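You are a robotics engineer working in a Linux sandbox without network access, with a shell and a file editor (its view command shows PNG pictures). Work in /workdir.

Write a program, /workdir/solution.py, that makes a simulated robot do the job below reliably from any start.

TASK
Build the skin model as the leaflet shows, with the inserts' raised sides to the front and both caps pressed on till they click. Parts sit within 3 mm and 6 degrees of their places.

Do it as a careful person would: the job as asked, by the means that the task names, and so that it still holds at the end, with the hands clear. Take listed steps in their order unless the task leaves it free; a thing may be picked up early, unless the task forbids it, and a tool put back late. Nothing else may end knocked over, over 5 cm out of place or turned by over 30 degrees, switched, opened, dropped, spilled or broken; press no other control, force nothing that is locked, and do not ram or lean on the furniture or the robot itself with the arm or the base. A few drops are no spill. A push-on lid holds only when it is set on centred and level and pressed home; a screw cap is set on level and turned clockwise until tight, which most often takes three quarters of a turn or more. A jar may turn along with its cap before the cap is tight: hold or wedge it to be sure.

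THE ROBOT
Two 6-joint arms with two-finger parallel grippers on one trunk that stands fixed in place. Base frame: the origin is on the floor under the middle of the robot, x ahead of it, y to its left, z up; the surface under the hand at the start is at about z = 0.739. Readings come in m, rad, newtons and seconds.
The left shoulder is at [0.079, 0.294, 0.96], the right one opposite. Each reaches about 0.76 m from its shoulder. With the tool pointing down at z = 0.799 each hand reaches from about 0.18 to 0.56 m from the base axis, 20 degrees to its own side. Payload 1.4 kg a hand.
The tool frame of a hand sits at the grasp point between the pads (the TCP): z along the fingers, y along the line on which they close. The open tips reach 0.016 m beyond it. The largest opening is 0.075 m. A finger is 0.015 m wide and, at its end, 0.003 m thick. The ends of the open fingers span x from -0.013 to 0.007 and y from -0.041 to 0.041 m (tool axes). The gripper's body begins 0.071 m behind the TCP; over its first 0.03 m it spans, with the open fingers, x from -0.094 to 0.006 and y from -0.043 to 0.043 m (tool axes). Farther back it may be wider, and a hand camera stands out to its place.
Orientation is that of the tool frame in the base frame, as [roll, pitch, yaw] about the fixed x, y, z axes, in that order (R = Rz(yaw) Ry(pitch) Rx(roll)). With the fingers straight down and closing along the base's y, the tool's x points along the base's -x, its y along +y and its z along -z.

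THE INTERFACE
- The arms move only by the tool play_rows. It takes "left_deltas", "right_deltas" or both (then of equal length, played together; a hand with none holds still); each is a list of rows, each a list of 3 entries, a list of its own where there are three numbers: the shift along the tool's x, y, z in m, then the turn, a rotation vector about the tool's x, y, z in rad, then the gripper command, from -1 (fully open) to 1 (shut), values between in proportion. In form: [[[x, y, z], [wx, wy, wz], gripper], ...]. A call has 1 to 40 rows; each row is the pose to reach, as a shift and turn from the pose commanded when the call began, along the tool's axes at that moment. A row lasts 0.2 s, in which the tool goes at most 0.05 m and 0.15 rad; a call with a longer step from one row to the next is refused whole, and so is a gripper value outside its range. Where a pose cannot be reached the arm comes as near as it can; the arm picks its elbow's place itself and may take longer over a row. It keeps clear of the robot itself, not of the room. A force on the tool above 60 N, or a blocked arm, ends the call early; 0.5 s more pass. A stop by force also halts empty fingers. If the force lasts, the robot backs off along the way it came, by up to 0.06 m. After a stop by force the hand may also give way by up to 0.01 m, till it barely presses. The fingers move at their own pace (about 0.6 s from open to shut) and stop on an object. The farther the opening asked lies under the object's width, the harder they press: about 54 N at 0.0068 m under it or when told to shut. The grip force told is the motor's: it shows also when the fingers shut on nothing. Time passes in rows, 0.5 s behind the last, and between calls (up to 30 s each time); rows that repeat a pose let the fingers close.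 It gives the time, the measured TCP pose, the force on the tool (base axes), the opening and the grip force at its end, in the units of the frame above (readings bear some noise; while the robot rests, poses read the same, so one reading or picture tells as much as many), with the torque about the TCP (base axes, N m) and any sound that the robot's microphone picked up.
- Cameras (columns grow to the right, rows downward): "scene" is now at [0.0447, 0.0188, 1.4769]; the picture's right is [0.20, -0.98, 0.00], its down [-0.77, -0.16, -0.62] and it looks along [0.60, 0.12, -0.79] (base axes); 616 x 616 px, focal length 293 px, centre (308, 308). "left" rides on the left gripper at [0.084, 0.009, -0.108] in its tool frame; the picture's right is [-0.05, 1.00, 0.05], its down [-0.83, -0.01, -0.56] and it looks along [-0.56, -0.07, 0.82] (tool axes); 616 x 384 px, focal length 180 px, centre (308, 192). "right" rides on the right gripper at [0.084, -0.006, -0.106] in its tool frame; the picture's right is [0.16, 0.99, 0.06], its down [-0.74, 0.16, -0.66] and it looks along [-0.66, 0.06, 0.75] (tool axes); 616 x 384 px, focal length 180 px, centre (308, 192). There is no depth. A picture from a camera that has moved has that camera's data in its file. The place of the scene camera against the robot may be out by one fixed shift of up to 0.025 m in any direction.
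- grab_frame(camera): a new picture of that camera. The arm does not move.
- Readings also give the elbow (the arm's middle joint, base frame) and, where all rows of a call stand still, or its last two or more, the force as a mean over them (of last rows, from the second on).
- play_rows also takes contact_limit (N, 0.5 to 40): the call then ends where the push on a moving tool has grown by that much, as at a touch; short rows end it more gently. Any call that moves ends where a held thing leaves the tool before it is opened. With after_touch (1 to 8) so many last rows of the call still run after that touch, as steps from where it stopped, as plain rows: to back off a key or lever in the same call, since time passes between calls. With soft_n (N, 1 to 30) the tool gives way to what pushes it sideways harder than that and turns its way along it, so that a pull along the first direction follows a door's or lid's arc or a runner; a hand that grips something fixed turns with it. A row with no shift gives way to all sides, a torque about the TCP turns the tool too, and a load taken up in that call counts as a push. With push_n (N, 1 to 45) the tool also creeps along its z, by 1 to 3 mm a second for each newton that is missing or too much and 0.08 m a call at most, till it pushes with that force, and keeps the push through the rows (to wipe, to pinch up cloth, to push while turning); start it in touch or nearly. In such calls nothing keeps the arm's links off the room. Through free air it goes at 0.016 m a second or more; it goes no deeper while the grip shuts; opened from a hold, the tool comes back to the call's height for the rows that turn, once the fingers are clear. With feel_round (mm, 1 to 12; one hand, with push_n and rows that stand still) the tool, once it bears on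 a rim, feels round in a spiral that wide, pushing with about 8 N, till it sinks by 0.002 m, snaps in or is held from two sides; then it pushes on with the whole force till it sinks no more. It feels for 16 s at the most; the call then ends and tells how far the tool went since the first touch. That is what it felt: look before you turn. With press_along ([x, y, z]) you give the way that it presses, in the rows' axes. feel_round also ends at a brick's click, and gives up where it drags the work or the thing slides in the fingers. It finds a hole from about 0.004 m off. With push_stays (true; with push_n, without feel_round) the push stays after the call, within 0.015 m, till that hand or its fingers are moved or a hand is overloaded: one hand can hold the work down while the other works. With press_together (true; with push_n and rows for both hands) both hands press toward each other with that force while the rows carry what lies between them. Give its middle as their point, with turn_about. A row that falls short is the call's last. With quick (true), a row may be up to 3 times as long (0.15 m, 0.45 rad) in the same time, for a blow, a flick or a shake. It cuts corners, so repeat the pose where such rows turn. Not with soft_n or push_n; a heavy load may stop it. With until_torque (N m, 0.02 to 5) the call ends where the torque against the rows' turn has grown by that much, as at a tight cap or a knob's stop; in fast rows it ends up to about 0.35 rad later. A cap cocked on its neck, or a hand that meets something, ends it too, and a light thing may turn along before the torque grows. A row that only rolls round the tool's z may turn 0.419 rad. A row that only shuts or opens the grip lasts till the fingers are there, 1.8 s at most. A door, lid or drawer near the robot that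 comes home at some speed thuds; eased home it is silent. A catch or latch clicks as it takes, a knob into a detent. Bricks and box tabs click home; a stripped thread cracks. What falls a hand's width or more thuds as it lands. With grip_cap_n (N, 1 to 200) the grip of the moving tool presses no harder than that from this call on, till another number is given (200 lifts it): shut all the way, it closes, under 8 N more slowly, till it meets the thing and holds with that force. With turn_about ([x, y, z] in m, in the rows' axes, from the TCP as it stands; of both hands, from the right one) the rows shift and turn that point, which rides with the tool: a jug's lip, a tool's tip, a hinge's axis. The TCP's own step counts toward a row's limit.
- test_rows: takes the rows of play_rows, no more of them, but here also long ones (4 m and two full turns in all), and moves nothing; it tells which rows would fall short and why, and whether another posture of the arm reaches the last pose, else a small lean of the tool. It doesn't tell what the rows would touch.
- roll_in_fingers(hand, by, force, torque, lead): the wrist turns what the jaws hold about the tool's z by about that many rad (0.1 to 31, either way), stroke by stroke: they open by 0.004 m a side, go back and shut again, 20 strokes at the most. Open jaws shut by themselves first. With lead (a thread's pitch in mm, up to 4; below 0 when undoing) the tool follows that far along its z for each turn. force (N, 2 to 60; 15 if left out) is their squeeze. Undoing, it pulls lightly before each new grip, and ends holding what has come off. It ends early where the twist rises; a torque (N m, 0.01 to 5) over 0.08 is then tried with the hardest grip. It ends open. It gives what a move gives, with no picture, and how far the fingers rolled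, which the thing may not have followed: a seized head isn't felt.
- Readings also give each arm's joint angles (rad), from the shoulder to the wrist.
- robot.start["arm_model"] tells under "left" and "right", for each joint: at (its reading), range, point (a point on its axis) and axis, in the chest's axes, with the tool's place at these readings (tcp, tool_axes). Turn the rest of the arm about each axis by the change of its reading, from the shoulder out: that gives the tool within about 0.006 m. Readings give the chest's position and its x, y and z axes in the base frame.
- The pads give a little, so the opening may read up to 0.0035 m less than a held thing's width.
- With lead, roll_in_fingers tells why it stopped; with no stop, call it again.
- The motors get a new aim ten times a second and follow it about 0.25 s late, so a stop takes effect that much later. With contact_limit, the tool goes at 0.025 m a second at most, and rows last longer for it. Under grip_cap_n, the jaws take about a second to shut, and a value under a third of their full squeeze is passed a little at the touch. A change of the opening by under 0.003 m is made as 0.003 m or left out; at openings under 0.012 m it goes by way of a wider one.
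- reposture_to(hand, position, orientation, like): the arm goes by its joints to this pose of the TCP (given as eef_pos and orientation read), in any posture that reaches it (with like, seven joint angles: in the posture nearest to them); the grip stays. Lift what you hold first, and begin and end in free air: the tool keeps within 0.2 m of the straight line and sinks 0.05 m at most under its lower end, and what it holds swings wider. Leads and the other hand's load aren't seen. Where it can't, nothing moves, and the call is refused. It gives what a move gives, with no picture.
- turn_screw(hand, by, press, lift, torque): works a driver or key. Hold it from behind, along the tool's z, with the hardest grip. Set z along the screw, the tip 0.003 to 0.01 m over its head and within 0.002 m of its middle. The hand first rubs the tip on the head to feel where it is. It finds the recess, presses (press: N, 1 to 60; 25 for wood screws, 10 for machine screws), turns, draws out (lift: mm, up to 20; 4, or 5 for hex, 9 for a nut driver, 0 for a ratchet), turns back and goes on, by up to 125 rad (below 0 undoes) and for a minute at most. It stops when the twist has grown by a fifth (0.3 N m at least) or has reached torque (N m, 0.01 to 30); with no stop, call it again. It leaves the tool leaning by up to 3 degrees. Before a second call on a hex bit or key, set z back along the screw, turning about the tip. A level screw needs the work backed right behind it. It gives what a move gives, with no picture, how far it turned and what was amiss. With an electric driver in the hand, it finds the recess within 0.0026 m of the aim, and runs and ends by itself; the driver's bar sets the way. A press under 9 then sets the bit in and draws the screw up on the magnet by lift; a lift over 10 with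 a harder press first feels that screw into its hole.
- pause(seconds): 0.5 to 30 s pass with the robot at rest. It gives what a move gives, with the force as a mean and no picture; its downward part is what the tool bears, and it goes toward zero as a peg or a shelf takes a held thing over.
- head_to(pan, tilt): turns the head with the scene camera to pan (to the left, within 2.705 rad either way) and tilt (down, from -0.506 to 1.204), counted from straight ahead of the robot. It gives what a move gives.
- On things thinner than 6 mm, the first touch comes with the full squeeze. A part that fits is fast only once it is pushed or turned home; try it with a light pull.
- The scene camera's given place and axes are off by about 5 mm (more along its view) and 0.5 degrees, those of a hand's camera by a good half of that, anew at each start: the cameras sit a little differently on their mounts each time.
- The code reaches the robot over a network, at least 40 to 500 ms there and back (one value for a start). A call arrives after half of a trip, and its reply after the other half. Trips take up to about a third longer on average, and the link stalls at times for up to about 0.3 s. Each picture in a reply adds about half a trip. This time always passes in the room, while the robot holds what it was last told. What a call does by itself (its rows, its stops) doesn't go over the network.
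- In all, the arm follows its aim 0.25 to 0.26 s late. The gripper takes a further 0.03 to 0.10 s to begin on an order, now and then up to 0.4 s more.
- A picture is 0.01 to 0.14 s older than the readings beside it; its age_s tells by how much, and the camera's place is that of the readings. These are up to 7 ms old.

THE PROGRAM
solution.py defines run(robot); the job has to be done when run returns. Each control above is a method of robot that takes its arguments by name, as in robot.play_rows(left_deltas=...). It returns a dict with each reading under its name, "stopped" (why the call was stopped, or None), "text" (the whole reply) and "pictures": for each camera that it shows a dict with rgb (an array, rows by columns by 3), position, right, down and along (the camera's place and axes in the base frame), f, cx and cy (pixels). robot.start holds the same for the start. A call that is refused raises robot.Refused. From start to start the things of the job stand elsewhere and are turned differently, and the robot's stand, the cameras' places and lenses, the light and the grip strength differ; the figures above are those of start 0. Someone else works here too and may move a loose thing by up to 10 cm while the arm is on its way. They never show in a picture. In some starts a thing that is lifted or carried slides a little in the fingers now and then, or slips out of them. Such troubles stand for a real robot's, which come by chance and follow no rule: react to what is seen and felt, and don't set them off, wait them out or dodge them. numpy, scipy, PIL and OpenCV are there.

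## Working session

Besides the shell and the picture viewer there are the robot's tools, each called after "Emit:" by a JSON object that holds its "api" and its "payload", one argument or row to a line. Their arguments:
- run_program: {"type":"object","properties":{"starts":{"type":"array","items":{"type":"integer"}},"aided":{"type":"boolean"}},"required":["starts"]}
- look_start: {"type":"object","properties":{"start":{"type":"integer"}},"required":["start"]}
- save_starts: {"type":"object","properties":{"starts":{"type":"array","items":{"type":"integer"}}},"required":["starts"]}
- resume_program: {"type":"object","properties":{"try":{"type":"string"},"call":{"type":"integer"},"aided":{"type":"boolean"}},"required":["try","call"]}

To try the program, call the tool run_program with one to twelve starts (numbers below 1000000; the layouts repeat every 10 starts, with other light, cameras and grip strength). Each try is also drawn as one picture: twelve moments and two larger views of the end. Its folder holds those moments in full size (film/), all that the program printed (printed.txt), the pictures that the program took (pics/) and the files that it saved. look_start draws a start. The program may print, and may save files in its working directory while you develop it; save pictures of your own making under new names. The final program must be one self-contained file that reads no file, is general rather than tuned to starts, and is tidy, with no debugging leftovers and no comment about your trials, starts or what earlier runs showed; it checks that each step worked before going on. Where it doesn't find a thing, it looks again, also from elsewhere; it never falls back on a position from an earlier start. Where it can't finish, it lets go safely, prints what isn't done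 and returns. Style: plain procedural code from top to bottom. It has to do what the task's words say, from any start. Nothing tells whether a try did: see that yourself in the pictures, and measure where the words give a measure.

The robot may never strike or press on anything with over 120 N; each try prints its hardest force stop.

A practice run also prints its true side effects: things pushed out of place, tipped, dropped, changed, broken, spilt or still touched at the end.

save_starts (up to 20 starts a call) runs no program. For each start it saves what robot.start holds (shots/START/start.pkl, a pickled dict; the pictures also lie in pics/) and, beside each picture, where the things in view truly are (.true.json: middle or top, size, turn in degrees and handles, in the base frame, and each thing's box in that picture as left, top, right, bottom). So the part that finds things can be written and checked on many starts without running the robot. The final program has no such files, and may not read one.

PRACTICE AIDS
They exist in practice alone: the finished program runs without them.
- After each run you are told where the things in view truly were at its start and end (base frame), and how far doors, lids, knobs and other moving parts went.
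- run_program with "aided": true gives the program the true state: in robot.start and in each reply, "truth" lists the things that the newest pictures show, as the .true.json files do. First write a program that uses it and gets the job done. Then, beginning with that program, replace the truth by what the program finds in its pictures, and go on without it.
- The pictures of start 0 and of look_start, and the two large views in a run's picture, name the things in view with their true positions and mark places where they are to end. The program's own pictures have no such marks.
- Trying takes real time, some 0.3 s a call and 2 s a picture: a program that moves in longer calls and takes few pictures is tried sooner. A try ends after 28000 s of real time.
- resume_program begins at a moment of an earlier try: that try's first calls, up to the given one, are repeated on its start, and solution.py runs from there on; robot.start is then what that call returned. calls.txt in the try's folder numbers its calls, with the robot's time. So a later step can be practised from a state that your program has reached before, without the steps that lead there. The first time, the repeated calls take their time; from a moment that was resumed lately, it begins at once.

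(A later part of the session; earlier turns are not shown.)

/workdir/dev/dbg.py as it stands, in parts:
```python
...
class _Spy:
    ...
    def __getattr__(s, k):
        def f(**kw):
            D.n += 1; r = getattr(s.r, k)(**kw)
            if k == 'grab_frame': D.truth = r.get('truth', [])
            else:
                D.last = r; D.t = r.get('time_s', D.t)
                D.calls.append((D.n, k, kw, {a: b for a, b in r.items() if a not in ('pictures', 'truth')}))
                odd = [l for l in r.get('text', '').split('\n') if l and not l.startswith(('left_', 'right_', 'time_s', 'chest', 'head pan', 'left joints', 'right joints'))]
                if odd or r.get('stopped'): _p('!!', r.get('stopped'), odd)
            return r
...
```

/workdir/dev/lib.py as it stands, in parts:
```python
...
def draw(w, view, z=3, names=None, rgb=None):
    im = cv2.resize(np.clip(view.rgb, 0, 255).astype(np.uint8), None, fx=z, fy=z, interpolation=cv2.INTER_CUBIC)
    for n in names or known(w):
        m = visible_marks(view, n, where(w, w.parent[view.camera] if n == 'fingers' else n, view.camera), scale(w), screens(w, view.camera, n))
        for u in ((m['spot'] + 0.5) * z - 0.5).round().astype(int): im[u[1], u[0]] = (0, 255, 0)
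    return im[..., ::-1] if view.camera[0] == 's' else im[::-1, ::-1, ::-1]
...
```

Emit:
{"api": "run_program", "payload": {
  "starts": [1,2,3,4,5,6,7,8],
  "aided": true
}}

```text
start 1: the program ran to its end; ended at 243 s after 103 calls; force stops 0; side effects: none; picture: runs/015_start1/film.png
truly, at the start (base frame, m): skin model stand middle [0.557, 0.004, 0.81], turned -101.0 degrees; muscle layer middle [0.49, 0.319, 0.759], turned -86.0 degrees; fat layer middle [0.573, 0.323, 0.765], turned -88.0 degrees; dermis layer middle [0.656, 0.327, 0.771], turned -87.0 degrees; epidermis layer middle [0.633, -0.25, 0.757], turned -92.0 degrees; hair follicle insert middle [0.55, -0.17, 0.79], turned -87.0 degrees; oil gland insert middle [0.471, -0.329, 0.769], turned -94.0 degrees; sweat gland insert middle [0.472, -0.222, 0.769], turned -93.0 degrees; hair follicle insert middle [0.549, -0.329, 0.79], turned -91.0 degrees; nerve ending insert middle [0.471, -0.276, 0.769], turned -92.0 degrees; mole cap middle [0.55, -0.223, 0.758], turned -90.0 degrees; pimple cap middle [0.549, -0.276, 0.758], turned -90.0 degrees; blue plug middle [0.428, -0.503, 0.753], turned 82.0 degrees; blue plug middle [0.429, -0.477, 0.753], turned 84.0 degrees; yellow plug middle [0.453, -0.519, 0.753], turned -71.0 degrees; yellow plug middle [0.454, -0.461, 0.753], turned 84.0 degrees
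truly, at the end (base frame, m): skin model stand middle [0.352, 0.078, 0.81], turned -82.0 degrees; muscle layer middle [0.352, 0.078, 0.774], turned -82.0 degrees; fat layer middle [0.352, 0.078, 0.797], turned -82.0 degrees; dermis layer middle [0.609, 0.324, 0.775], turned -87.0 degrees; epidermis layer middle [0.633, -0.25, 0.757], turned -92.0 degrees; hair follicle insert middle [0.55, -0.17, 0.79], turned -87.0 degrees; oil gland insert middle [0.471, -0.329, 0.769], turned -94.0 degrees; sweat gland insert middle [0.472, -0.222, 0.769], turned -93.0 degrees; hair follicle insert middle [0.549, -0.329, 0.79], turned -91.0 degrees; nerve ending insert middle [0.471, -0.276, 0.769], turned -92.0 degrees; mole cap middle [0.55, -0.223, 0.758], turned -90.0 degrees; pimple cap middle [0.549, -0.276, 0.758], turned -90.0 degrees; insert tray middle [0.55, -0.25, 0.753], turned -90.0 degrees; layer tray middle [0.573, 0.323, 0.753], turned -87.0 degrees; ring light power switch middle [0.99, 0.385, 0.992], turned to -0.0 degrees (shut 0.0, open 50.0); orange plug middle [0.531, -0.416, 0.753], turned 85.0 degrees
truly, parts that move: ring light dimmer dial turns from 0 (shut) to 180 (open) degrees: 180 at the start, 180 to 180 on the way, 180 at the end; ring light power switch turns from 0 (shut) to 50 (open) degrees: -0 at the start, -0 to -0 on the way, -0 at the end
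cpu 9 looks 35 ['103 CRASH each(w, hand, shifted(z=last) ']

start 2: the program ran to its end; ended at 725 s after 363 calls; force stops 1, the hardest at 60 N; side effects: skin hair a was dropped, not set down; picture: runs/015_start2/film.png
truly, at the start (base frame, m): skin model stand middle [0.472, 0.072, 0.798], turned -103.0 degrees; muscle layer middle [0.465, 0.352, 0.748], turned -82.0 degrees; fat layer middle [0.548, 0.361, 0.753], turned -84.0 degrees; dermis layer middle [0.631, 0.371, 0.759], turned -83.0 degrees; epidermis layer middle [0.592, -0.225, 0.746], turned -97.0 degrees; hair follicle insert middle [0.516, -0.142, 0.778], turned -92.0 degrees; oil gland insert middle [0.423, -0.283, 0.757], turned -99.0 degrees; sweat gland insert middle [0.433, -0.183, 0.757], turned -99.0 degrees; hair follicle insert middle [0.501, -0.291, 0.778], turned -97.0 degrees; nerve ending insert middle [0.428, -0.233, 0.757], turned -98.0 degrees; mole cap middle [0.511, -0.191, 0.747], turned -96.0 degrees; pimple cap middle [0.506, -0.241, 0.747], turned -96.0 degrees; blue plug middle [0.392, -0.446, 0.742], turned 82.0 degrees; blue plug middle [0.393, -0.42, 0.742], turned 83.0 degrees; yellow plug middle [0.416, -0.464, 0.742], turned -73.0 degrees; yellow plug middle [0.419, -0.406, 0.742], turned 84.0 degrees
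truly, at the end (base frame, m): skin model stand middle [0.384, 0.063, 0.798], turned -91.0 degrees; muscle layer middle [0.385, 0.064, 0.763], turned -92.0 degrees; fat layer middle [0.384, 0.064, 0.785], turned -91.0 degrees; dermis layer middle [0.384, 0.064, 0.82], turned -92.0 degrees; epidermis layer middle [0.384, 0.064, 0.846], turned -92.0 degrees; hair follicle insert middle [0.272, 0.063, 0.741], turned -132.0 degrees; oil gland insert middle [0.371, 0.093, 0.821], turned -92.0 degrees; sweat gland insert middle [0.369, 0.065, 0.821], turned -91.0 degrees; hair follicle insert middle [0.371, 0.121, 0.842], turned -92.0 degrees; nerve ending insert middle [0.367, 0.008, 0.821], turned -92.0 degrees; mole cap middle [0.397, 0.106, 0.861], turned -114.0 degrees; pimple cap middle [0.395, 0.02, 0.862], turned -52.0 degrees; blue plug middle [0.392, -0.446, 0.742], turned 82.0 degrees; blue plug middle [0.393, -0.42, 0.742], turned 83.0 degrees; yellow plug middle [0.416, -0.464, 0.742], turned -73.0 degrees; red plug middle [0.44, -0.481, 0.742], turned -87.0 degrees
cpu 23 looks 119 ['301 right arm did not get where it was s']

start 3: the program ran to its end; ended at 700 s after 346 calls; force stops 0; side effects: none; picture: runs/015_start3/film.png
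truly, at the start (base frame, m): skin model stand middle [0.486, 0.006, 0.805], turned -101.0 degrees; muscle layer middle [0.5, 0.316, 0.753], turned -81.0 degrees; fat layer middle [0.582, 0.328, 0.759], turned -83.0 degrees; dermis layer middle [0.663, 0.34, 0.765], turned -81.0 degrees; epidermis layer middle [0.617, -0.264, 0.751], turned -94.0 degrees; hair follicle insert middle [0.537, -0.187, 0.784], turned -89.0 degrees; oil gland insert middle [0.455, -0.334, 0.762], turned -95.0 degrees; sweat gland insert middle [0.458, -0.233, 0.762], turned -95.0 degrees; hair follicle insert middle [0.532, -0.336, 0.784], turned -93.0 degrees; nerve ending insert middle [0.456, -0.284, 0.762], turned -94.0 degrees; mole cap middle [0.536, -0.236, 0.752], turned -92.0 degrees; pimple cap middle [0.534, -0.287, 0.752], turned -92.0 degrees; blue plug middle [0.405, -0.489, 0.747], turned 80.0 degrees; blue plug middle [0.406, -0.463, 0.747], turned 81.0 degrees; yellow plug middle [0.429, -0.507, 0.747], turned -72.0 degrees; yellow plug middle [0.432, -0.449, 0.747], turned 82.0 degrees
truly, at the end (base frame, m): skin model stand middle [0.331, 0.006, 0.805], turned -91.0 degrees; muscle layer middle [0.332, 0.007, 0.769], turned -91.0 degrees; fat layer middle [0.33, 0.007, 0.792], turned -91.0 degrees; dermis layer middle [0.331, 0.007, 0.828], turned -91.0 degrees; epidermis layer middle [0.331, 0.006, 0.855], turned -91.0 degrees; hair follicle insert middle [0.315, -0.022, 0.851], turned -92.0 degrees; oil gland insert middle [0.316, 0.037, 0.829], turned -91.0 degrees; sweat gland insert middle [0.316, 0.007, 0.829], turned -90.0 degrees; hair follicle insert middle [0.317, 0.066, 0.851], turned -91.0 degrees; nerve ending insert middle [0.315, -0.052, 0.829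], turned -90.0 degrees; mole cap middle [0.343, 0.05, 0.87], turned -54.0 degrees; pimple cap middle [0.342, -0.038, 0.87], turned -14.0 degrees; blue plug middle [0.405, -0.489, 0.747], turned 80.0 degrees; blue plug middle [0.406, -0.463, 0.747], turned 81.0 degrees; yellow plug middle [0.429, -0.507, 0.747], turned -72.0 degrees; yellow plug middle [0.432, -0.449, 0.747], turned 82.0 degrees
cpu 21 looks 117 ['346 CRASH ~~~~^^^^^^^^^ File "solution.p']

start 4: the program ran to its end; ended at 771 s after 378 calls; force stops 0; side effects: none; picture: runs/015_start4/film.png
truly, at the start (base frame, m): skin model stand middle [0.414, 0.107, 0.811], turned -65.0 degrees; muscle layer middle [0.388, 0.42, 0.759], turned -93.0 degrees; fat layer middle [0.471, 0.414, 0.765], turned -95.0 degrees; dermis layer middle [0.554, 0.408, 0.771], turned -93.0 degrees; epidermis layer middle [0.604, -0.149, 0.757], turned -78.0 degrees; hair follicle insert middle [0.506, -0.093, 0.79], turned -73.0 degrees; oil gland insert middle [0.465, -0.26, 0.769], turned -80.0 degrees; sweat gland insert middle [0.441, -0.161, 0.769], turned -80.0 degrees; hair follicle insert middle [0.541, -0.242, 0.79], turned -78.0 degrees; nerve ending insert middle [0.453, -0.211, 0.769], turned -79.0 degrees; mole cap middle [0.517, -0.143, 0.758], turned -77.0 degrees; pimple cap middle [0.529, -0.193, 0.758], turned -77.0 degrees; blue plug middle [0.446, -0.425, 0.753], turned 88.0 degrees; blue plug middle [0.443, -0.399, 0.753], turned 57.0 degrees; yellow plug middle [0.473, -0.438, 0.753], turned -55.0 degrees; yellow plug middle [0.466, -0.38, 0.753], turned 90.0 degrees
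truly, at the end (base frame, m): skin model stand middle [0.337, 0.063, 0.811], turned -90.0 degrees; muscle layer middle [0.337, 0.063, 0.775], turned -90.0 degrees; fat layer middle [0.338, 0.063, 0.798], turned -90.0 degrees; dermis layer middle [0.337, 0.064, 0.833], turned -91.0 degrees; epidermis layer middle [0.337, 0.064, 0.86], turned -90.0 degrees; hair follicle insert middle [0.321, 0.035, 0.856], turned -91.0 degrees; oil gland insert middle [0.322, 0.093, 0.835], turned -91.0 degrees; sweat gland insert middle [0.322, 0.064, 0.835], turned -91.0 degrees; hair follicle insert middle [0.323, 0.122, 0.856], turned -90.0 degrees; nerve ending insert middle [0.321, 0.006, 0.835], turned -91.0 degrees; mole cap middle [0.349, 0.107, 0.876], turned -41.0 degrees; pimple cap middle [0.349, 0.019, 0.876], turned -41.0 degrees; blue plug middle [0.446, -0.425, 0.753], turned 88.0 degrees; blue plug middle [0.443, -0.399, 0.753], turned 57.0 degrees; yellow plug middle [0.473, -0.438, 0.753], turned -55.0 degrees; layer tray middle [0.471, 0.414, 0.752], turned -94.0 degrees
cpu 25 looks 129 []

start 5: the program ran to its end; ended at 530 s after 231 calls; force stops 0; side effects: none; picture: runs/015_start5/film.png
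truly, at the start (base frame, m): skin model stand middle [0.482, 0.072, 0.813], turned -114.0 degrees; muscle layer middle [0.494, 0.387, 0.761], turned -99.0 degrees; fat layer middle [0.572, 0.372, 0.767], turned -101.0 degrees; dermis layer middle [0.651, 0.358, 0.773], turned -100.0 degrees; epidermis layer middle [0.581, -0.212, 0.759], turned -100.0 degrees; hair follicle insert middle [0.514, -0.122, 0.793], turned -95.0 degrees; oil gland insert middle [0.415, -0.266, 0.771], turned -102.0 degrees; sweat gland insert middle [0.432, -0.162, 0.771], turned -102.0 degrees; hair follicle insert middle [0.49, -0.278, 0.793], turned -100.0 degrees; nerve ending insert middle [0.423, -0.215, 0.771], turned -101.0 degrees; mole cap middle [0.506, -0.174, 0.76], turned -99.0 degrees; pimple cap middle [0.498, -0.226, 0.76], turned -99.0 degrees; blue plug middle [0.365, -0.426, 0.755], turned 77.0 degrees; blue plug middle [0.369, -0.4, 0.755], turned 79.0 degrees; yellow plug middle [0.389, -0.445, 0.755], turned -73.0 degrees; red plug middle [0.412, -0.464, 0.755], turned -88.0 degrees
truly, at the end (base frame, m): skin model stand middle [0.322, 0.02, 0.813], turned -90.0 degrees; muscle layer middle [0.322, 0.021, 0.777], turned -90.0 degrees; fat layer middle [0.323, 0.021, 0.8], turned -90.0 degrees; dermis layer middle [0.323, 0.021, 0.836], turned -90.0 degrees; epidermis layer middle [0.581, -0.212, 0.759], turned -100.0 degrees; hair follicle insert middle [0.514, -0.122, 0.793], turned -95.0 degrees; oil gland insert middle [0.415, -0.266, 0.771], turned -102.0 degrees; sweat gland insert middle [0.307, 0.02, 0.837], turned -90.0 degrees; hair follicle insert middle [0.49, -0.278, 0.793], turned -100.0 degrees; nerve ending insert middle [0.307, -0.039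, 0.837], turned -91.0 degrees; mole cap middle [0.506, -0.174, 0.76], turned -99.0 degrees; pimple cap middle [0.498, -0.226, 0.76], turned -99.0 degrees; orange plug middle [0.476, -0.348, 0.755], turned 80.0 degrees; insert tray middle [0.502, -0.2, 0.754], turned -99.0 degrees; green plug middle [0.449, -0.362, 0.755], turned -94.0 degrees; red plug middle [0.422, -0.375, 0.755], turned -86.0 degrees
cpu 15 looks 82 ['195 oil gland could not be taken', '207 oil gland could not be taken', '219 oil gland could not be taken', '231 oil gland could not be taken', '231 CRASH Traceback (most recent call la']

start 6: the program ran to its end; ended at 822 s after 336 calls; force stops 0; side effects: none; picture: runs/015_start6/film.png
truly, at the start (base frame, m): skin model stand middle [0.468, 0.135, 0.803], turned -82.0 degrees; muscle layer middle [0.424, 0.409, 0.754], turned -80.0 degrees; fat layer middle [0.506, 0.423, 0.759], turned -82.0 degrees; dermis layer middle [0.587, 0.436, 0.765], turned -80.0 degrees; epidermis layer middle [0.619, -0.151, 0.752], turned -88.0 degrees; hair follicle insert middle [0.531, -0.077, 0.783], turned -83.0 degrees; oil gland insert middle [0.464, -0.24, 0.763], turned -90.0 degrees; sweat gland insert middle [0.458, -0.134, 0.763], turned -89.0 degrees; hair follicle insert middle [0.542, -0.235, 0.783], turned -87.0 degrees; nerve ending insert middle [0.461, -0.188, 0.763], turned -88.0 degrees; mole cap middle [0.535, -0.129, 0.753], turned -86.0 degrees; pimple cap middle [0.538, -0.183, 0.753], turned -86.0 degrees; blue plug middle [0.457, -0.401, 0.748], turned 89.0 degrees; blue plug middle [0.455, -0.375, 0.748], turned 91.0 degrees; yellow plug middle [0.483, -0.415, 0.748], turned -65.0 degrees; yellow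 plug middle [0.478, -0.357, 0.748], turned 92.0 degrees
truly, at the end (base frame, m): skin model stand middle [0.323, 0.019, 0.803], turned -90.0 degrees; muscle layer middle [0.324, 0.019, 0.768], turned -90.0 degrees; fat layer middle [0.324, 0.019, 0.791], turned -91.0 degrees; dermis layer middle [0.323, 0.02, 0.824], turned -91.0 degrees; epidermis layer middle [0.323, 0.019, 0.85], turned -90.0 degrees; hair follicle insert middle [0.308, -0.008, 0.846], turned -90.0 degrees; oil gland insert middle [0.309, 0.048, 0.826], turned -90.0 degrees; sweat gland insert middle [0.309, 0.02, 0.826], turned -94.0 degrees; hair follicle insert middle [0.31, 0.075, 0.846], turned -91.0 degrees; nerve ending insert middle [0.307, -0.036, 0.826], turned -91.0 degrees; mole cap middle [0.335, 0.06, 0.866], turned -47.0 degrees; pimple cap middle [0.334, -0.023, 0.865], turned -48.0 degrees; blue plug middle [0.457, -0.401, 0.748], turned 89.0 degrees; blue plug middle [0.455, -0.375, 0.748], turned 91.0 degrees; layer tray middle [0.506, 0.423, 0.747], turned -81.0 degrees; yellow plug middle [0.483, -0.415, 0.748], turned -65.0 degrees
cpu 21 looks 107 ['228 epidermis is not where it was']

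start 7: the program ran to its end; ended at 357 s after 139 calls; force stops 0; side effects: the hand isn't clear of skin dermis; picture: runs/015_start7/film.png
truly, at the start (base frame, m): skin model stand middle [0.478, 0.12, 0.799], turned -117.0 degrees; muscle layer middle [0.437, 0.399, 0.747], turned -93.0 degrees; fat layer middle [0.518, 0.393, 0.753], turned -95.0 degrees; dermis layer middle [0.599, 0.388, 0.759], turned -93.0 degrees; epidermis layer middle [0.577, -0.178, 0.745], turned -93.0 degrees; hair follicle insert middle [0.498, -0.1, 0.778], turned -88.0 degrees; oil gland insert middle [0.417, -0.249, 0.757], turned -95.0 degrees; sweat gland insert middle [0.42, -0.148, 0.757], turned -95.0 degrees; hair follicle insert middle [0.494, -0.251, 0.778], turned -93.0 degrees; nerve ending insert middle [0.419, -0.199, 0.757], turned -94.0 degrees; mole cap middle [0.497, -0.15, 0.746], turned -92.0 degrees; pimple cap middle [0.495, -0.201, 0.746], turned -92.0 degrees; blue plug middle [0.375, -0.406, 0.741], turned -77.0 degrees; blue plug middle [0.376, -0.38, 0.741], turned -82.0 degrees; yellow plug middle [0.4, -0.423, 0.741], turned -69.0 degrees; yellow plug middle [0.402, -0.365, 0.741], turned 66.0 degrees
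truly, at the end (base frame, m): skin model stand middle [0.338, 0.078, 0.799], turned -89.0 degrees; muscle layer middle [0.338, 0.078, 0.763], turned -89.0 degrees; fat layer middle [0.339, 0.078, 0.786], turned -89.0 degrees; dermis layer middle [0.592, 0.388, 0.759], turned -94.0 degrees; epidermis layer middle [0.577, -0.178, 0.745], turned -93.0 degrees; hair follicle insert middle [0.498, -0.1, 0.778], turned -88.0 degrees; oil gland insert middle [0.417, -0.249, 0.757], turned -95.0 degrees; sweat gland insert middle [0.42, -0.148, 0.757], turned -95.0 degrees; hair follicle insert middle [0.494, -0.251, 0.778], turned -93.0 degrees; nerve ending insert middle [0.419, -0.199, 0.757], turned -94.0 degrees; mole cap middle [0.497, -0.15, 0.746], turned -92.0 degrees; pimple cap middle [0.495, -0.201, 0.746], turned -92.0 degrees; layer tray middle [0.518, 0.393, 0.74], turned -94.0 degrees; insert tray middle [0.496, -0.175, 0.74], turned -92.0 degrees; orange plug middle [0.478, -0.319, 0.741], turned 86.0 degrees; green plug middle [0.453, -0.335, 0.741], turned -89.0 degrees
cpu 10 looks 41 ['107 fingers missed the dermis', '118 fingers missed the dermis', '129 fingers missed the dermis', '139 fingers missed the dermis', '139 CRASH Traceback (most recent call la']

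start 8: the program ran to its end; ended at 732 s after 351 calls; force stops 0; side effects: none; picture: runs/015_start8/film.png
truly, at the start (base frame, m): skin model stand middle [0.514, 0.04, 0.799], turned -88.0 degrees; muscle layer middle [0.512, 0.312, 0.749], turned -93.0 degrees; fat layer middle [0.593, 0.306, 0.755], turned -95.0 degrees; dermis layer middle [0.675, 0.301, 0.76], turned -93.0 degrees; epidermis layer middle [0.666, -0.272, 0.747], turned -94.0 degrees; hair follicle insert middle [0.588, -0.193, 0.779], turned -89.0 degrees; oil gland insert middle [0.504, -0.338, 0.758], turned -96.0 degrees; sweat gland insert middle [0.509, -0.239, 0.758], turned -96.0 degrees; hair follicle insert middle [0.581, -0.342, 0.779], turned -94.0 degrees; nerve ending insert middle [0.506, -0.289, 0.758], turned -95.0 degrees; mole cap middle [0.586, -0.243, 0.748], turned -93.0 degrees; pimple cap middle [0.583, -0.293, 0.748], turned -93.0 degrees; blue plug middle [0.469, -0.489, 0.743], turned 82.0 degrees; blue plug middle [0.469, -0.515, 0.743], turned 81.0 degrees; yellow plug middle [0.495, -0.473, 0.743], turned 83.0 degrees; yellow plug middle [0.494, -0.532, 0.743], turned -65.0 degrees
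truly, at the end (base frame, m): skin model stand middle [0.338, 0.018, 0.799], turned -91.0 degrees; muscle layer middle [0.338, 0.018, 0.764], turned -91.0 degrees; fat layer middle [0.338, 0.018, 0.786], turned -90.0 degrees; dermis layer middle [0.338, 0.019, 0.82], turned -91.0 degrees; epidermis layer middle [0.338, 0.019, 0.846], turned -91.0 degrees; hair follicle insert middle [0.324, 0.075, 0.842], turned -90.0 degrees; oil gland insert middle [0.324, 0.046, 0.822], turned -90.0 degrees; sweat gland insert middle [0.324, 0.019, 0.822], turned -91.0 degrees; hair follicle insert middle [0.323, -0.009, 0.842], turned -91.0 degrees; nerve ending insert middle [0.322, -0.037, 0.822], turned -92.0 degrees; mole cap middle [0.35, 0.06, 0.862], turned -38.0 degrees; pimple cap middle [0.349, -0.024, 0.862], turned -37.0 degrees; blue plug middle [0.469, -0.515, 0.743], turned 81.0 degrees; blue plug middle [0.469, -0.489, 0.743], turned 82.0 degrees; yellow plug middle [0.494, -0.532, 0.743], turned -65.0 degrees; yellow plug middle [0.495, -0.473, 0.743], turned 83.0 degrees
truly, parts that move: ring light dimmer dial turns from 0 (shut) to 180 (open) degrees: 180 at the start, 180 to 180 on the way, 180 at the end
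cpu 21 looks 111 ['351 CRASH ~~~~^^^^^^^^^ File "solution.p']
```

```bash
cd /workdir && for s in 1 3 8; do tail -2 runs/015_start$s/trace.txt | cut -c1-220; done; echo; awk '/STEP dermis/{p=1} p' runs/015_start7/trace.txt | cut -c1-150 | head -24; echo; awk '/STEP oil/{p=1} p' runs/015_start5/trace.txt | cut -c1-150 | head -9; echo; grep -E "STEP|offset|!!|##|line_up" runs/015_start2/trace.txt | cut -c1-130 | awk '$1>=150' | grep -v line_up
```

```text
Refused: row 18 steps farther than a row can; nothing moved

<run_path>.Mishap: the right arm did not get where it was sent

<run_path>.Mishap: the right arm did not get where it was sent


  89 ==== STEP dermis t 217.7
  89 bring_stand
  89 fetch dermis
  89  locate dermis
  90   down l [615. 391. 832.] err [-0.3  0.3  3.1] 0.3 F [ 1. -0.  1.]  
  91   grip l 75 74.9
  92   look l derm+
  92  pull dermis
  93   down l [631. 387. 802.] err [-0.7  1.  -1.9] 0.2 F [ 0. -0.  0.]  
  94   look l derm+
  95   down l [634. 386. 780.] err [1.7 0.2 1.3] 0.3 F [ 1. -0.  1.]  
  96   move l [619. 386. 783.] err [10.5 -1.   3.9] 2.4 F [7. 0. 0.]  
  97   move l [614. 388. 807.] err [-0.3  0.6 -2.3] 0.2 F [-0. -1. -1.]  
  97  locate dermis
  98   down l [599. 393. 829.] err [-0.4  1.3  0.8] 0.2 F [-2. -1.  2.]  
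  99   look l derm+
  99  pick dermis left
 100   down l [587. 401. 791.] err [-2.9 -1.2 -6.2] 0.3 F [3. 0. 1.]  
 101   grip l 74 74.9
 102   look l derm+
 103   down l [592. 401. 777.] err [ 1.7 -0.7  5. ] 0.4 F [-2. -0.  1.]  
 104   down l [591. 401. 774.] err [ 0.7 -0.5  2.3] 0.1 F [-3. -0.  0.]  
 105   down l [591. 403. 770.] err [ 0.7  1.  -1.6] 0.1 F [-8. -2.  1.]  
 106   grip l 0 55.4

 182 ==== STEP oil gland t 440.4
 182 bring_stand
 182 fetch oil gland
 182  locate oil gland
 183   down r [ 441. -267.  841.] err [ 0.  -0.5  2.2] 0.3 F [-0. -0.  0.]  
 184   grip r 75 75.1
 185   look r epid+ fat+ musc+ stan+
 185   find oil gland True [ 417. -269.  770.] 78 179 ([0.415, -0.266, 0.771], -102.0, 0)
 185  locate oil gland

 165  offset [0.13 0.16]
 165 ==== STEP oil gland t 339.8
 188  offset [0.33 1.2 ]
 188 ==== STEP right hair t 382.8
 211  offset [ 0.75 -5.43]
 211 ==== STEP left hair t 424.0
 234  offset [ 0.14 -0.12]
 234 ==== STEP epidermis t 467.8
 256  offset [ 0.36 -0.08]
 256 ==== STEP mole t 511.2
 300   !! stopped in row 1 (right hand): the force on the tool passed its limit at 60 N (the readings are from after the stop); th
 301   !! None ['stops so far: 1, the hardest at 60 N']
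 301 ## MISHAP the right arm did not get where it was sent
 302    !! None ['stops so far: 1, the hardest at 60 N']
 303   !! None ['stops so far: 1, the hardest at 60 N']
 304   !! None ['stops so far: 1, the hardest at 60 N']
 306   !! None ['stops so far: 1, the hardest at 60 N']
 307   !! None ['stops so far: 1, the hardest at 60 N']
 309   !! None ['stops so far: 1, the hardest at 60 N']
 310   !! None ['stops so far: 1, the hardest at 60 N']
 311   !! None ['stops so far: 1, the hardest at 60 N']
 312   !! None ['stops so far: 1, the hardest at 60 N']
 313   !! None ['stops so far: 1, the hardest at 60 N']
 314  !! None ['stops so far: 1, the hardest at 60 N']
 317    !! None ['stops so far: 1, the hardest at 60 N']
 318    !! None ['stops so far: 1, the hardest at 60 N']
 321   !! None ['stops so far: 1, the hardest at 60 N']
 322  !! None ['stops so far: 1, the hardest at 60 N']
 323  !! None ['stops so far: 1, the hardest at 60 N']
 324  !! None ['stops so far: 1, the hardest at 60 N']
 325  !! None ['heard: snap', 'stops so far: 1, the hardest at 60 N']
 326  !! None ['stops so far: 1, the hardest at 60 N']
 327   !! None ['stops so far: 1, the hardest at 60 N']
 328   !! None ['stops so far: 1, the hardest at 60 N']
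 330  offset [0.16 1.05]
 330 ==== STEP pimple t 658.0
 331   !! None ['stops so far: 1, the hardest at 60 N']
 332   !! None ['stops so far: 1, the hardest at 60 N']
 334   !! None ['stops so far: 1, the hardest at 60 N']
 335   !! None ['stops so far: 1, the hardest at 60 N']
 337   !! None ['stops so far: 1, the hardest at 60 N']
 338   !! None ['stops so far: 1, the hardest at 60 N']
 339   !! None ['stops so far: 1, the hardest at 60 N']
 340   !! None ['stops so far: 1, the hardest at 60 N']
 341   !! None ['stops so far: 1, the hardest at 60 N']
 342  !! None ['stops so far: 1, the hardest at 60 N']
 345    !! None ['stops so far: 1, the hardest at 60 N']
 346    !! None ['stops so far: 1, the hardest at 60 N']
 349   !! None ['stops so far: 1, the hardest at 60 N']
 350  !! None ['stops so far: 1, the hardest at 60 N']
 351  !! None ['stops so far: 1, the hardest at 60 N']
 352  !! None ['stops so far: 1, the hardest at 60 N']
 353  !! None ['stops so far: 1, the hardest at 60 N']
 354  !! None ['stops so far: 1, the hardest at 60 N']
 355  !! None ['stops so far: 1, the hardest at 60 N']
 356  !! None ['stops so far: 1, the hardest at 60 N']
 357  !! None ['stops so far: 1, the hardest at 60 N']
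 358   !! None ['stops so far: 1, the hardest at 60 N']
 359   !! None ['stops so far: 1, the hardest at 60 N']
 361  offset [0.52 2.02]
 362  !! None ['stops so far: 1, the hardest at 60 N']
 363  !! None ['stops so far: 1, the hardest at 60 N']
```

```bash
cd /workdir && export OMP_NUM_THREADS=1; sed -i "s/'head pan', /'head pan', 'stops so far', /" dev/dbg.py; grep '!!' runs/015_start3/trace.txt runs/015_start8/trace.txt | grep -v snap | cut -c1-250; awk '($1>=196 && $1<=211) || ($1>=264 && $1<=306)' runs/015_start2/trace.txt | grep -v "stops so far: 1, the hardest at 60 N']$" | cut -c1-150 | grep -v "look . epid+ derm+ fat+"; grep -n "stopped in" runs/015_start2/trace.txt | cut -c1-500;  python dev/ov.py runs/015_start2 tmp/a.png 4 "204:right hair,70" "205:right hair,70" "211:right hair,70"
```

```text
runs/015_start3/trace.txt: 345  !! None ['right hand out of reach, approached as far as the arm can: row 26 (row 26: joint 4 at its end (1 is at the shoulder); short by 0.007 m and 0.035 rad)']
runs/015_start8/trace.txt: 350  !! None ['right hand out of reach, approached as far as the arm can: row 26 (row 26: joint 4 at its end (1 is at the shoulder); short by 0.006 m and 0.035 rad)']
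 196   grip r 0 19.8
 197   move r [ 503. -140.  794.] err [-1.2  0.1 -3.2] 0.5 F [ 0. -1. -2.]  
 197 fit_in right right hair
 197  watch left right hair
 198   down l [386. 231. 852.] err [ 0.1 -1.3  0.5] 0.2 F [ 0. -0.  2.]  
 199  down r [356.  37. 894.] err [-0.2 -0.2  0.1] 0.3 F [-0. -0.  1.] rel [ 0.2 -0.2 21.   0.1  0.  -0.3] 
 199  watch left right hair
 199  enter right right hair
 199   line_up right right hair
 200    look l derm+ fat+ musc+ stan+ righ+(0.70 0.32 3.9 x3 n97)
 201    look r derm+ fat+ musc+ stan+ righ+(0.61 0.61 4.0 x2 n86)
 202    down r [336.  34. 882.] err [-0.6 -0.4 -0.7] 0.1 F [0. 1. 1.] rel [ 0.4 -0.7  4.9 -0.1  0.  -0. ] 
 203    down r [337.  35. 883.] err [0.3 0.2 0.9] 0.2 F [ 1. -0.  2.] rel [-0.2  0.3  6.6  0.  -0.1  0.2] 
 204    look l derm+ fat+ musc+ stan+ righ-(0.43 0.46 4.1 x3 n117)
 205    look r derm+ fat+ musc+ stan+ righ+
 206   down r [336.  35. 867.] err [ -0.5   0.4 -15.4] 0.1 F [0. 0. 2.] rel [-0.5 -0.4 -9.8 -0.1  0.  -0. ] deeper
 207  move r [335.  35. 850.] err [-0.8  0.1 -1.5] 0.1 F [ 1. -0.  1.] rel [ -0.1  -1.  -27.1  -0.1   0.   -0. ] 
 207  let_go right
 208   grip r 30 29.9
 209   move r [335.  34. 879.] err [-0.6 -0.3  0.2] 0.1 F [ 1.  0. -1.]  
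 210  look l derm+ fat+ musc+ stan+ righ+(0.70 0.67 3.9 x2 n45)
 211  look r derm+ fat+ musc+ stan+ righ-(0.33 0.50 2.6 x3 n35)
 211  offset [ 0.75 -5.43]
 211 ==== STEP left hair t 424.0
 211 bring_stand
 211 fetch left hair
 211  locate left hair
 264   grip r 0 19.4
 265   move r [ 503. -187.  776.] err [ 0.3  0.7 -3.1] 0.5 F [-0. -0. -3.]  
 265 fit_in right mole
 265  watch left mole
 266  down r [367.  81. 893.] err [-19.3 -23.9  -3. ] 0.7 F [-3. -3. -1.]  
 266  watch left mole
 266  enter right mole
 266   line_up right mole
 269    down r [374.  91. 875.] err [-12.3 -14.8  -6. ] 0.7 F [2. 4. 1.] rel [ 15.1 -12.1  -0.6   0.2  -0.7 -53.5] 
 270    down r [376.  93. 887.] err [-11.  -12.    6.9] 0.5 F [-4. -4. -1.] rel [ 12.  -11.   12.4  -0.2   0.4 -53. ] 
 273    down r [371.  86. 883.] err [-15.2 -19.7   1.4] 0.5 F [-3. -5. -1.]  
 274    down r [371.  87. 884.] err [-15.2 -18.3   2.9] 0.4 F [0. 0. 1.]  
 277    down r [372.  87. 882.] err [-14.8 -18.5   1. ] 0.1 F [1. 1. 0.]  
 278    down r [371.  85. 882.] err [-15.3 -20.5   0.9] 0.4 F [-0.  0.  1.]  
 281    down r [369.  86. 881.] err [-17.1 -19.5   0.2] 0.2 F [-2. -4. -1.]  
 282    down r [371.  87. 879.] err [-15.3 -19.   -1.4] 0.2 F [-3. -4. -1.]  
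 285    down r [369.  81. 882.] err [-17.4 -24.8   0.6] 0.2 F [-3. -4. -1.]  
 286    down r [367.  82. 869.] err [-20.1 -24.1 -11.4] 1.4 F [3. 5. 1.]  
 289    down r [368.  84. 887.] err [-18.5 -21.8   6.4] 0.7 F [-1. -2.  0.]  
 290    down r [369.  83. 881.] err [-18.2 -23.    0.2] 0.2 F [-1. -2.  0.]  
 291   down r [370.  85. 868.] err [-17.  -21.1 -12.8] 0.2 F [-4. -4. -1.]  deeper
 292  move r [374.  91. 867.] err [-12.7 -15.2   7.5] 0.4 F [ 1. -0. 11.] rel [ 15.4 -12.7  -8.6   0.   -0.4 -51.7] 
 293  move r [374.  91. 866.] err [-12.6 -15.4  14.7] 0.4 F [-1. -2. 14.]  
 294  move r [374.  91. 866.] err [-12.5 -15.3  22.2] 0.4 F [-1. -4. 14.] rel [ 15.5 -12.4  -9.8  -0.   -0.4 -51.8] 
 295  move r [374.  91. 865.] err [-12.5 -14.6  30. ] 0.4 F [-2. -2. 17.] rel [ 14.8 -12.4 -10.   -0.   -0.4 -51.8] 
 296  move r [374.  91. 865.] err [-12.3 -14.9  39.8] 0.4 F [-2. -3. 20.] rel [ 15.1 -12.2 -10.3  -0.   -0.4 -51.8] 
 297  move r [374.  91. 864.] err [-12.4 -14.6  51.7] 0.3 F [-4. -4. 22.] rel [ 14.8 -12.3 -11.3  -0.1  -0.3 -51.8] 
 298  move r [374.  91. 862.] err [-12.8 -14.6  64.8] 0.7 F [-3. -4. 28.] rel [ 14.9 -12.8 -13.3  -0.2  -0.7 -51.8] 
 299  move r [374.  91. 867.] err [-13.  -15.3  -0.7] 0.2 F [ 2.  0. 10.]  
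 299  let_go right
 300   !! stopped in row 1 (right hand): the force on the tool passed its limit at 60 N (the readings are from after the stop); the commanded pose is 
 301 ## MISHAP the right arm did not get where it was sent
 301 bring_stand
 301 fetch mole
 301  locate mole
 301   park right
 302    down r [ 250. -500.  995.] err [-0.1 -0.1 -0.7] 0.3 F [ 0. -1.  3.]  
 303   down l [410.  99. 933.] err [-0.7 -2.   4.2] 0.3 F [-1.  0.  1.]  
 304   grip l 75 74.9
 305   find mole False ([0.383, 0.091, 0.86], -57.0, 0)
 305   find mole True [375.  94. 860.] 0 0 ([0.383, 0.091, 0.86], -57.0, 0)
 305  pick mole left
 306   down l [368.  91. 895.] err [-0.9  0.6  0.1] 0.4 F [-0.  0.  1.]  
448: 300   !! stopped in row 1 (right hand): the force on the tool passed its limit at 60 N (the readings are from after the stop); the commanded pose is now the measured one ['stops so far: 1, the hardest at 60 N', 'stopped in row 1 (right hand): the force on the tool passed its limit at 60 N (the readings are from after the stop); the commanded pose is now the measured one']
```

```bash
cd /workdir && export OMP_NUM_THREADS=1; sed -i 's/im\[u\[1\], u\[0\]\] = (0, 255, 0)/im[u[1]:u[1] + 1 + (z > 3), u[0]:u[0] + 1 + (z > 3)] = (0, 255, 0)/' dev/lib.py; python dev/ov.py runs/015_start2 tmp/a.png 4 "194:right hair,65" "b200:right hair,65" "200:right hair,65" "b201:right hair,65" "201:right hair,65" "205:right hair,65";  awk '($1>=188 && $1<=196)' runs/015_start2/trace.txt | cut -c1-150
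```

```text
 188  look r derm+ fat+ musc+ stan+ oil +
 188  offset [0.33 1.2 ]
 188 ==== STEP right hair t 382.8
 188 bring_stand
 188 fetch right hair
 188  locate right hair
 189   down r [ 530. -135.  826.] err [0.5 0.1 2.7] 0.2 F [-2. -0.  1.]  
 190   grip r 75 74.9
 191   look r epid+ fat+ musc+ stan+
 191   find right hair True [ 508. -141.  755.] -91 0 ([0.516, -0.142, 0.778], -92.0, 0) ([0.501, -0.291, 0.778], -97.0, 0)
 191  pick right hair right
 192   down r [ 504. -140.  800.] err [0.4 1.2 0.4] 0.2 F [ 0. -0.  0.]  
 193   grip r 44 44.6
 194   look r fat+ musc+ stan+ epid+ righ+
 195   down r [ 504. -141.  773.] err [ 0.1 -0.6 -0.3] 0.3 F [-1.  0.  2.]  
 196   grip r 0 19.8
```

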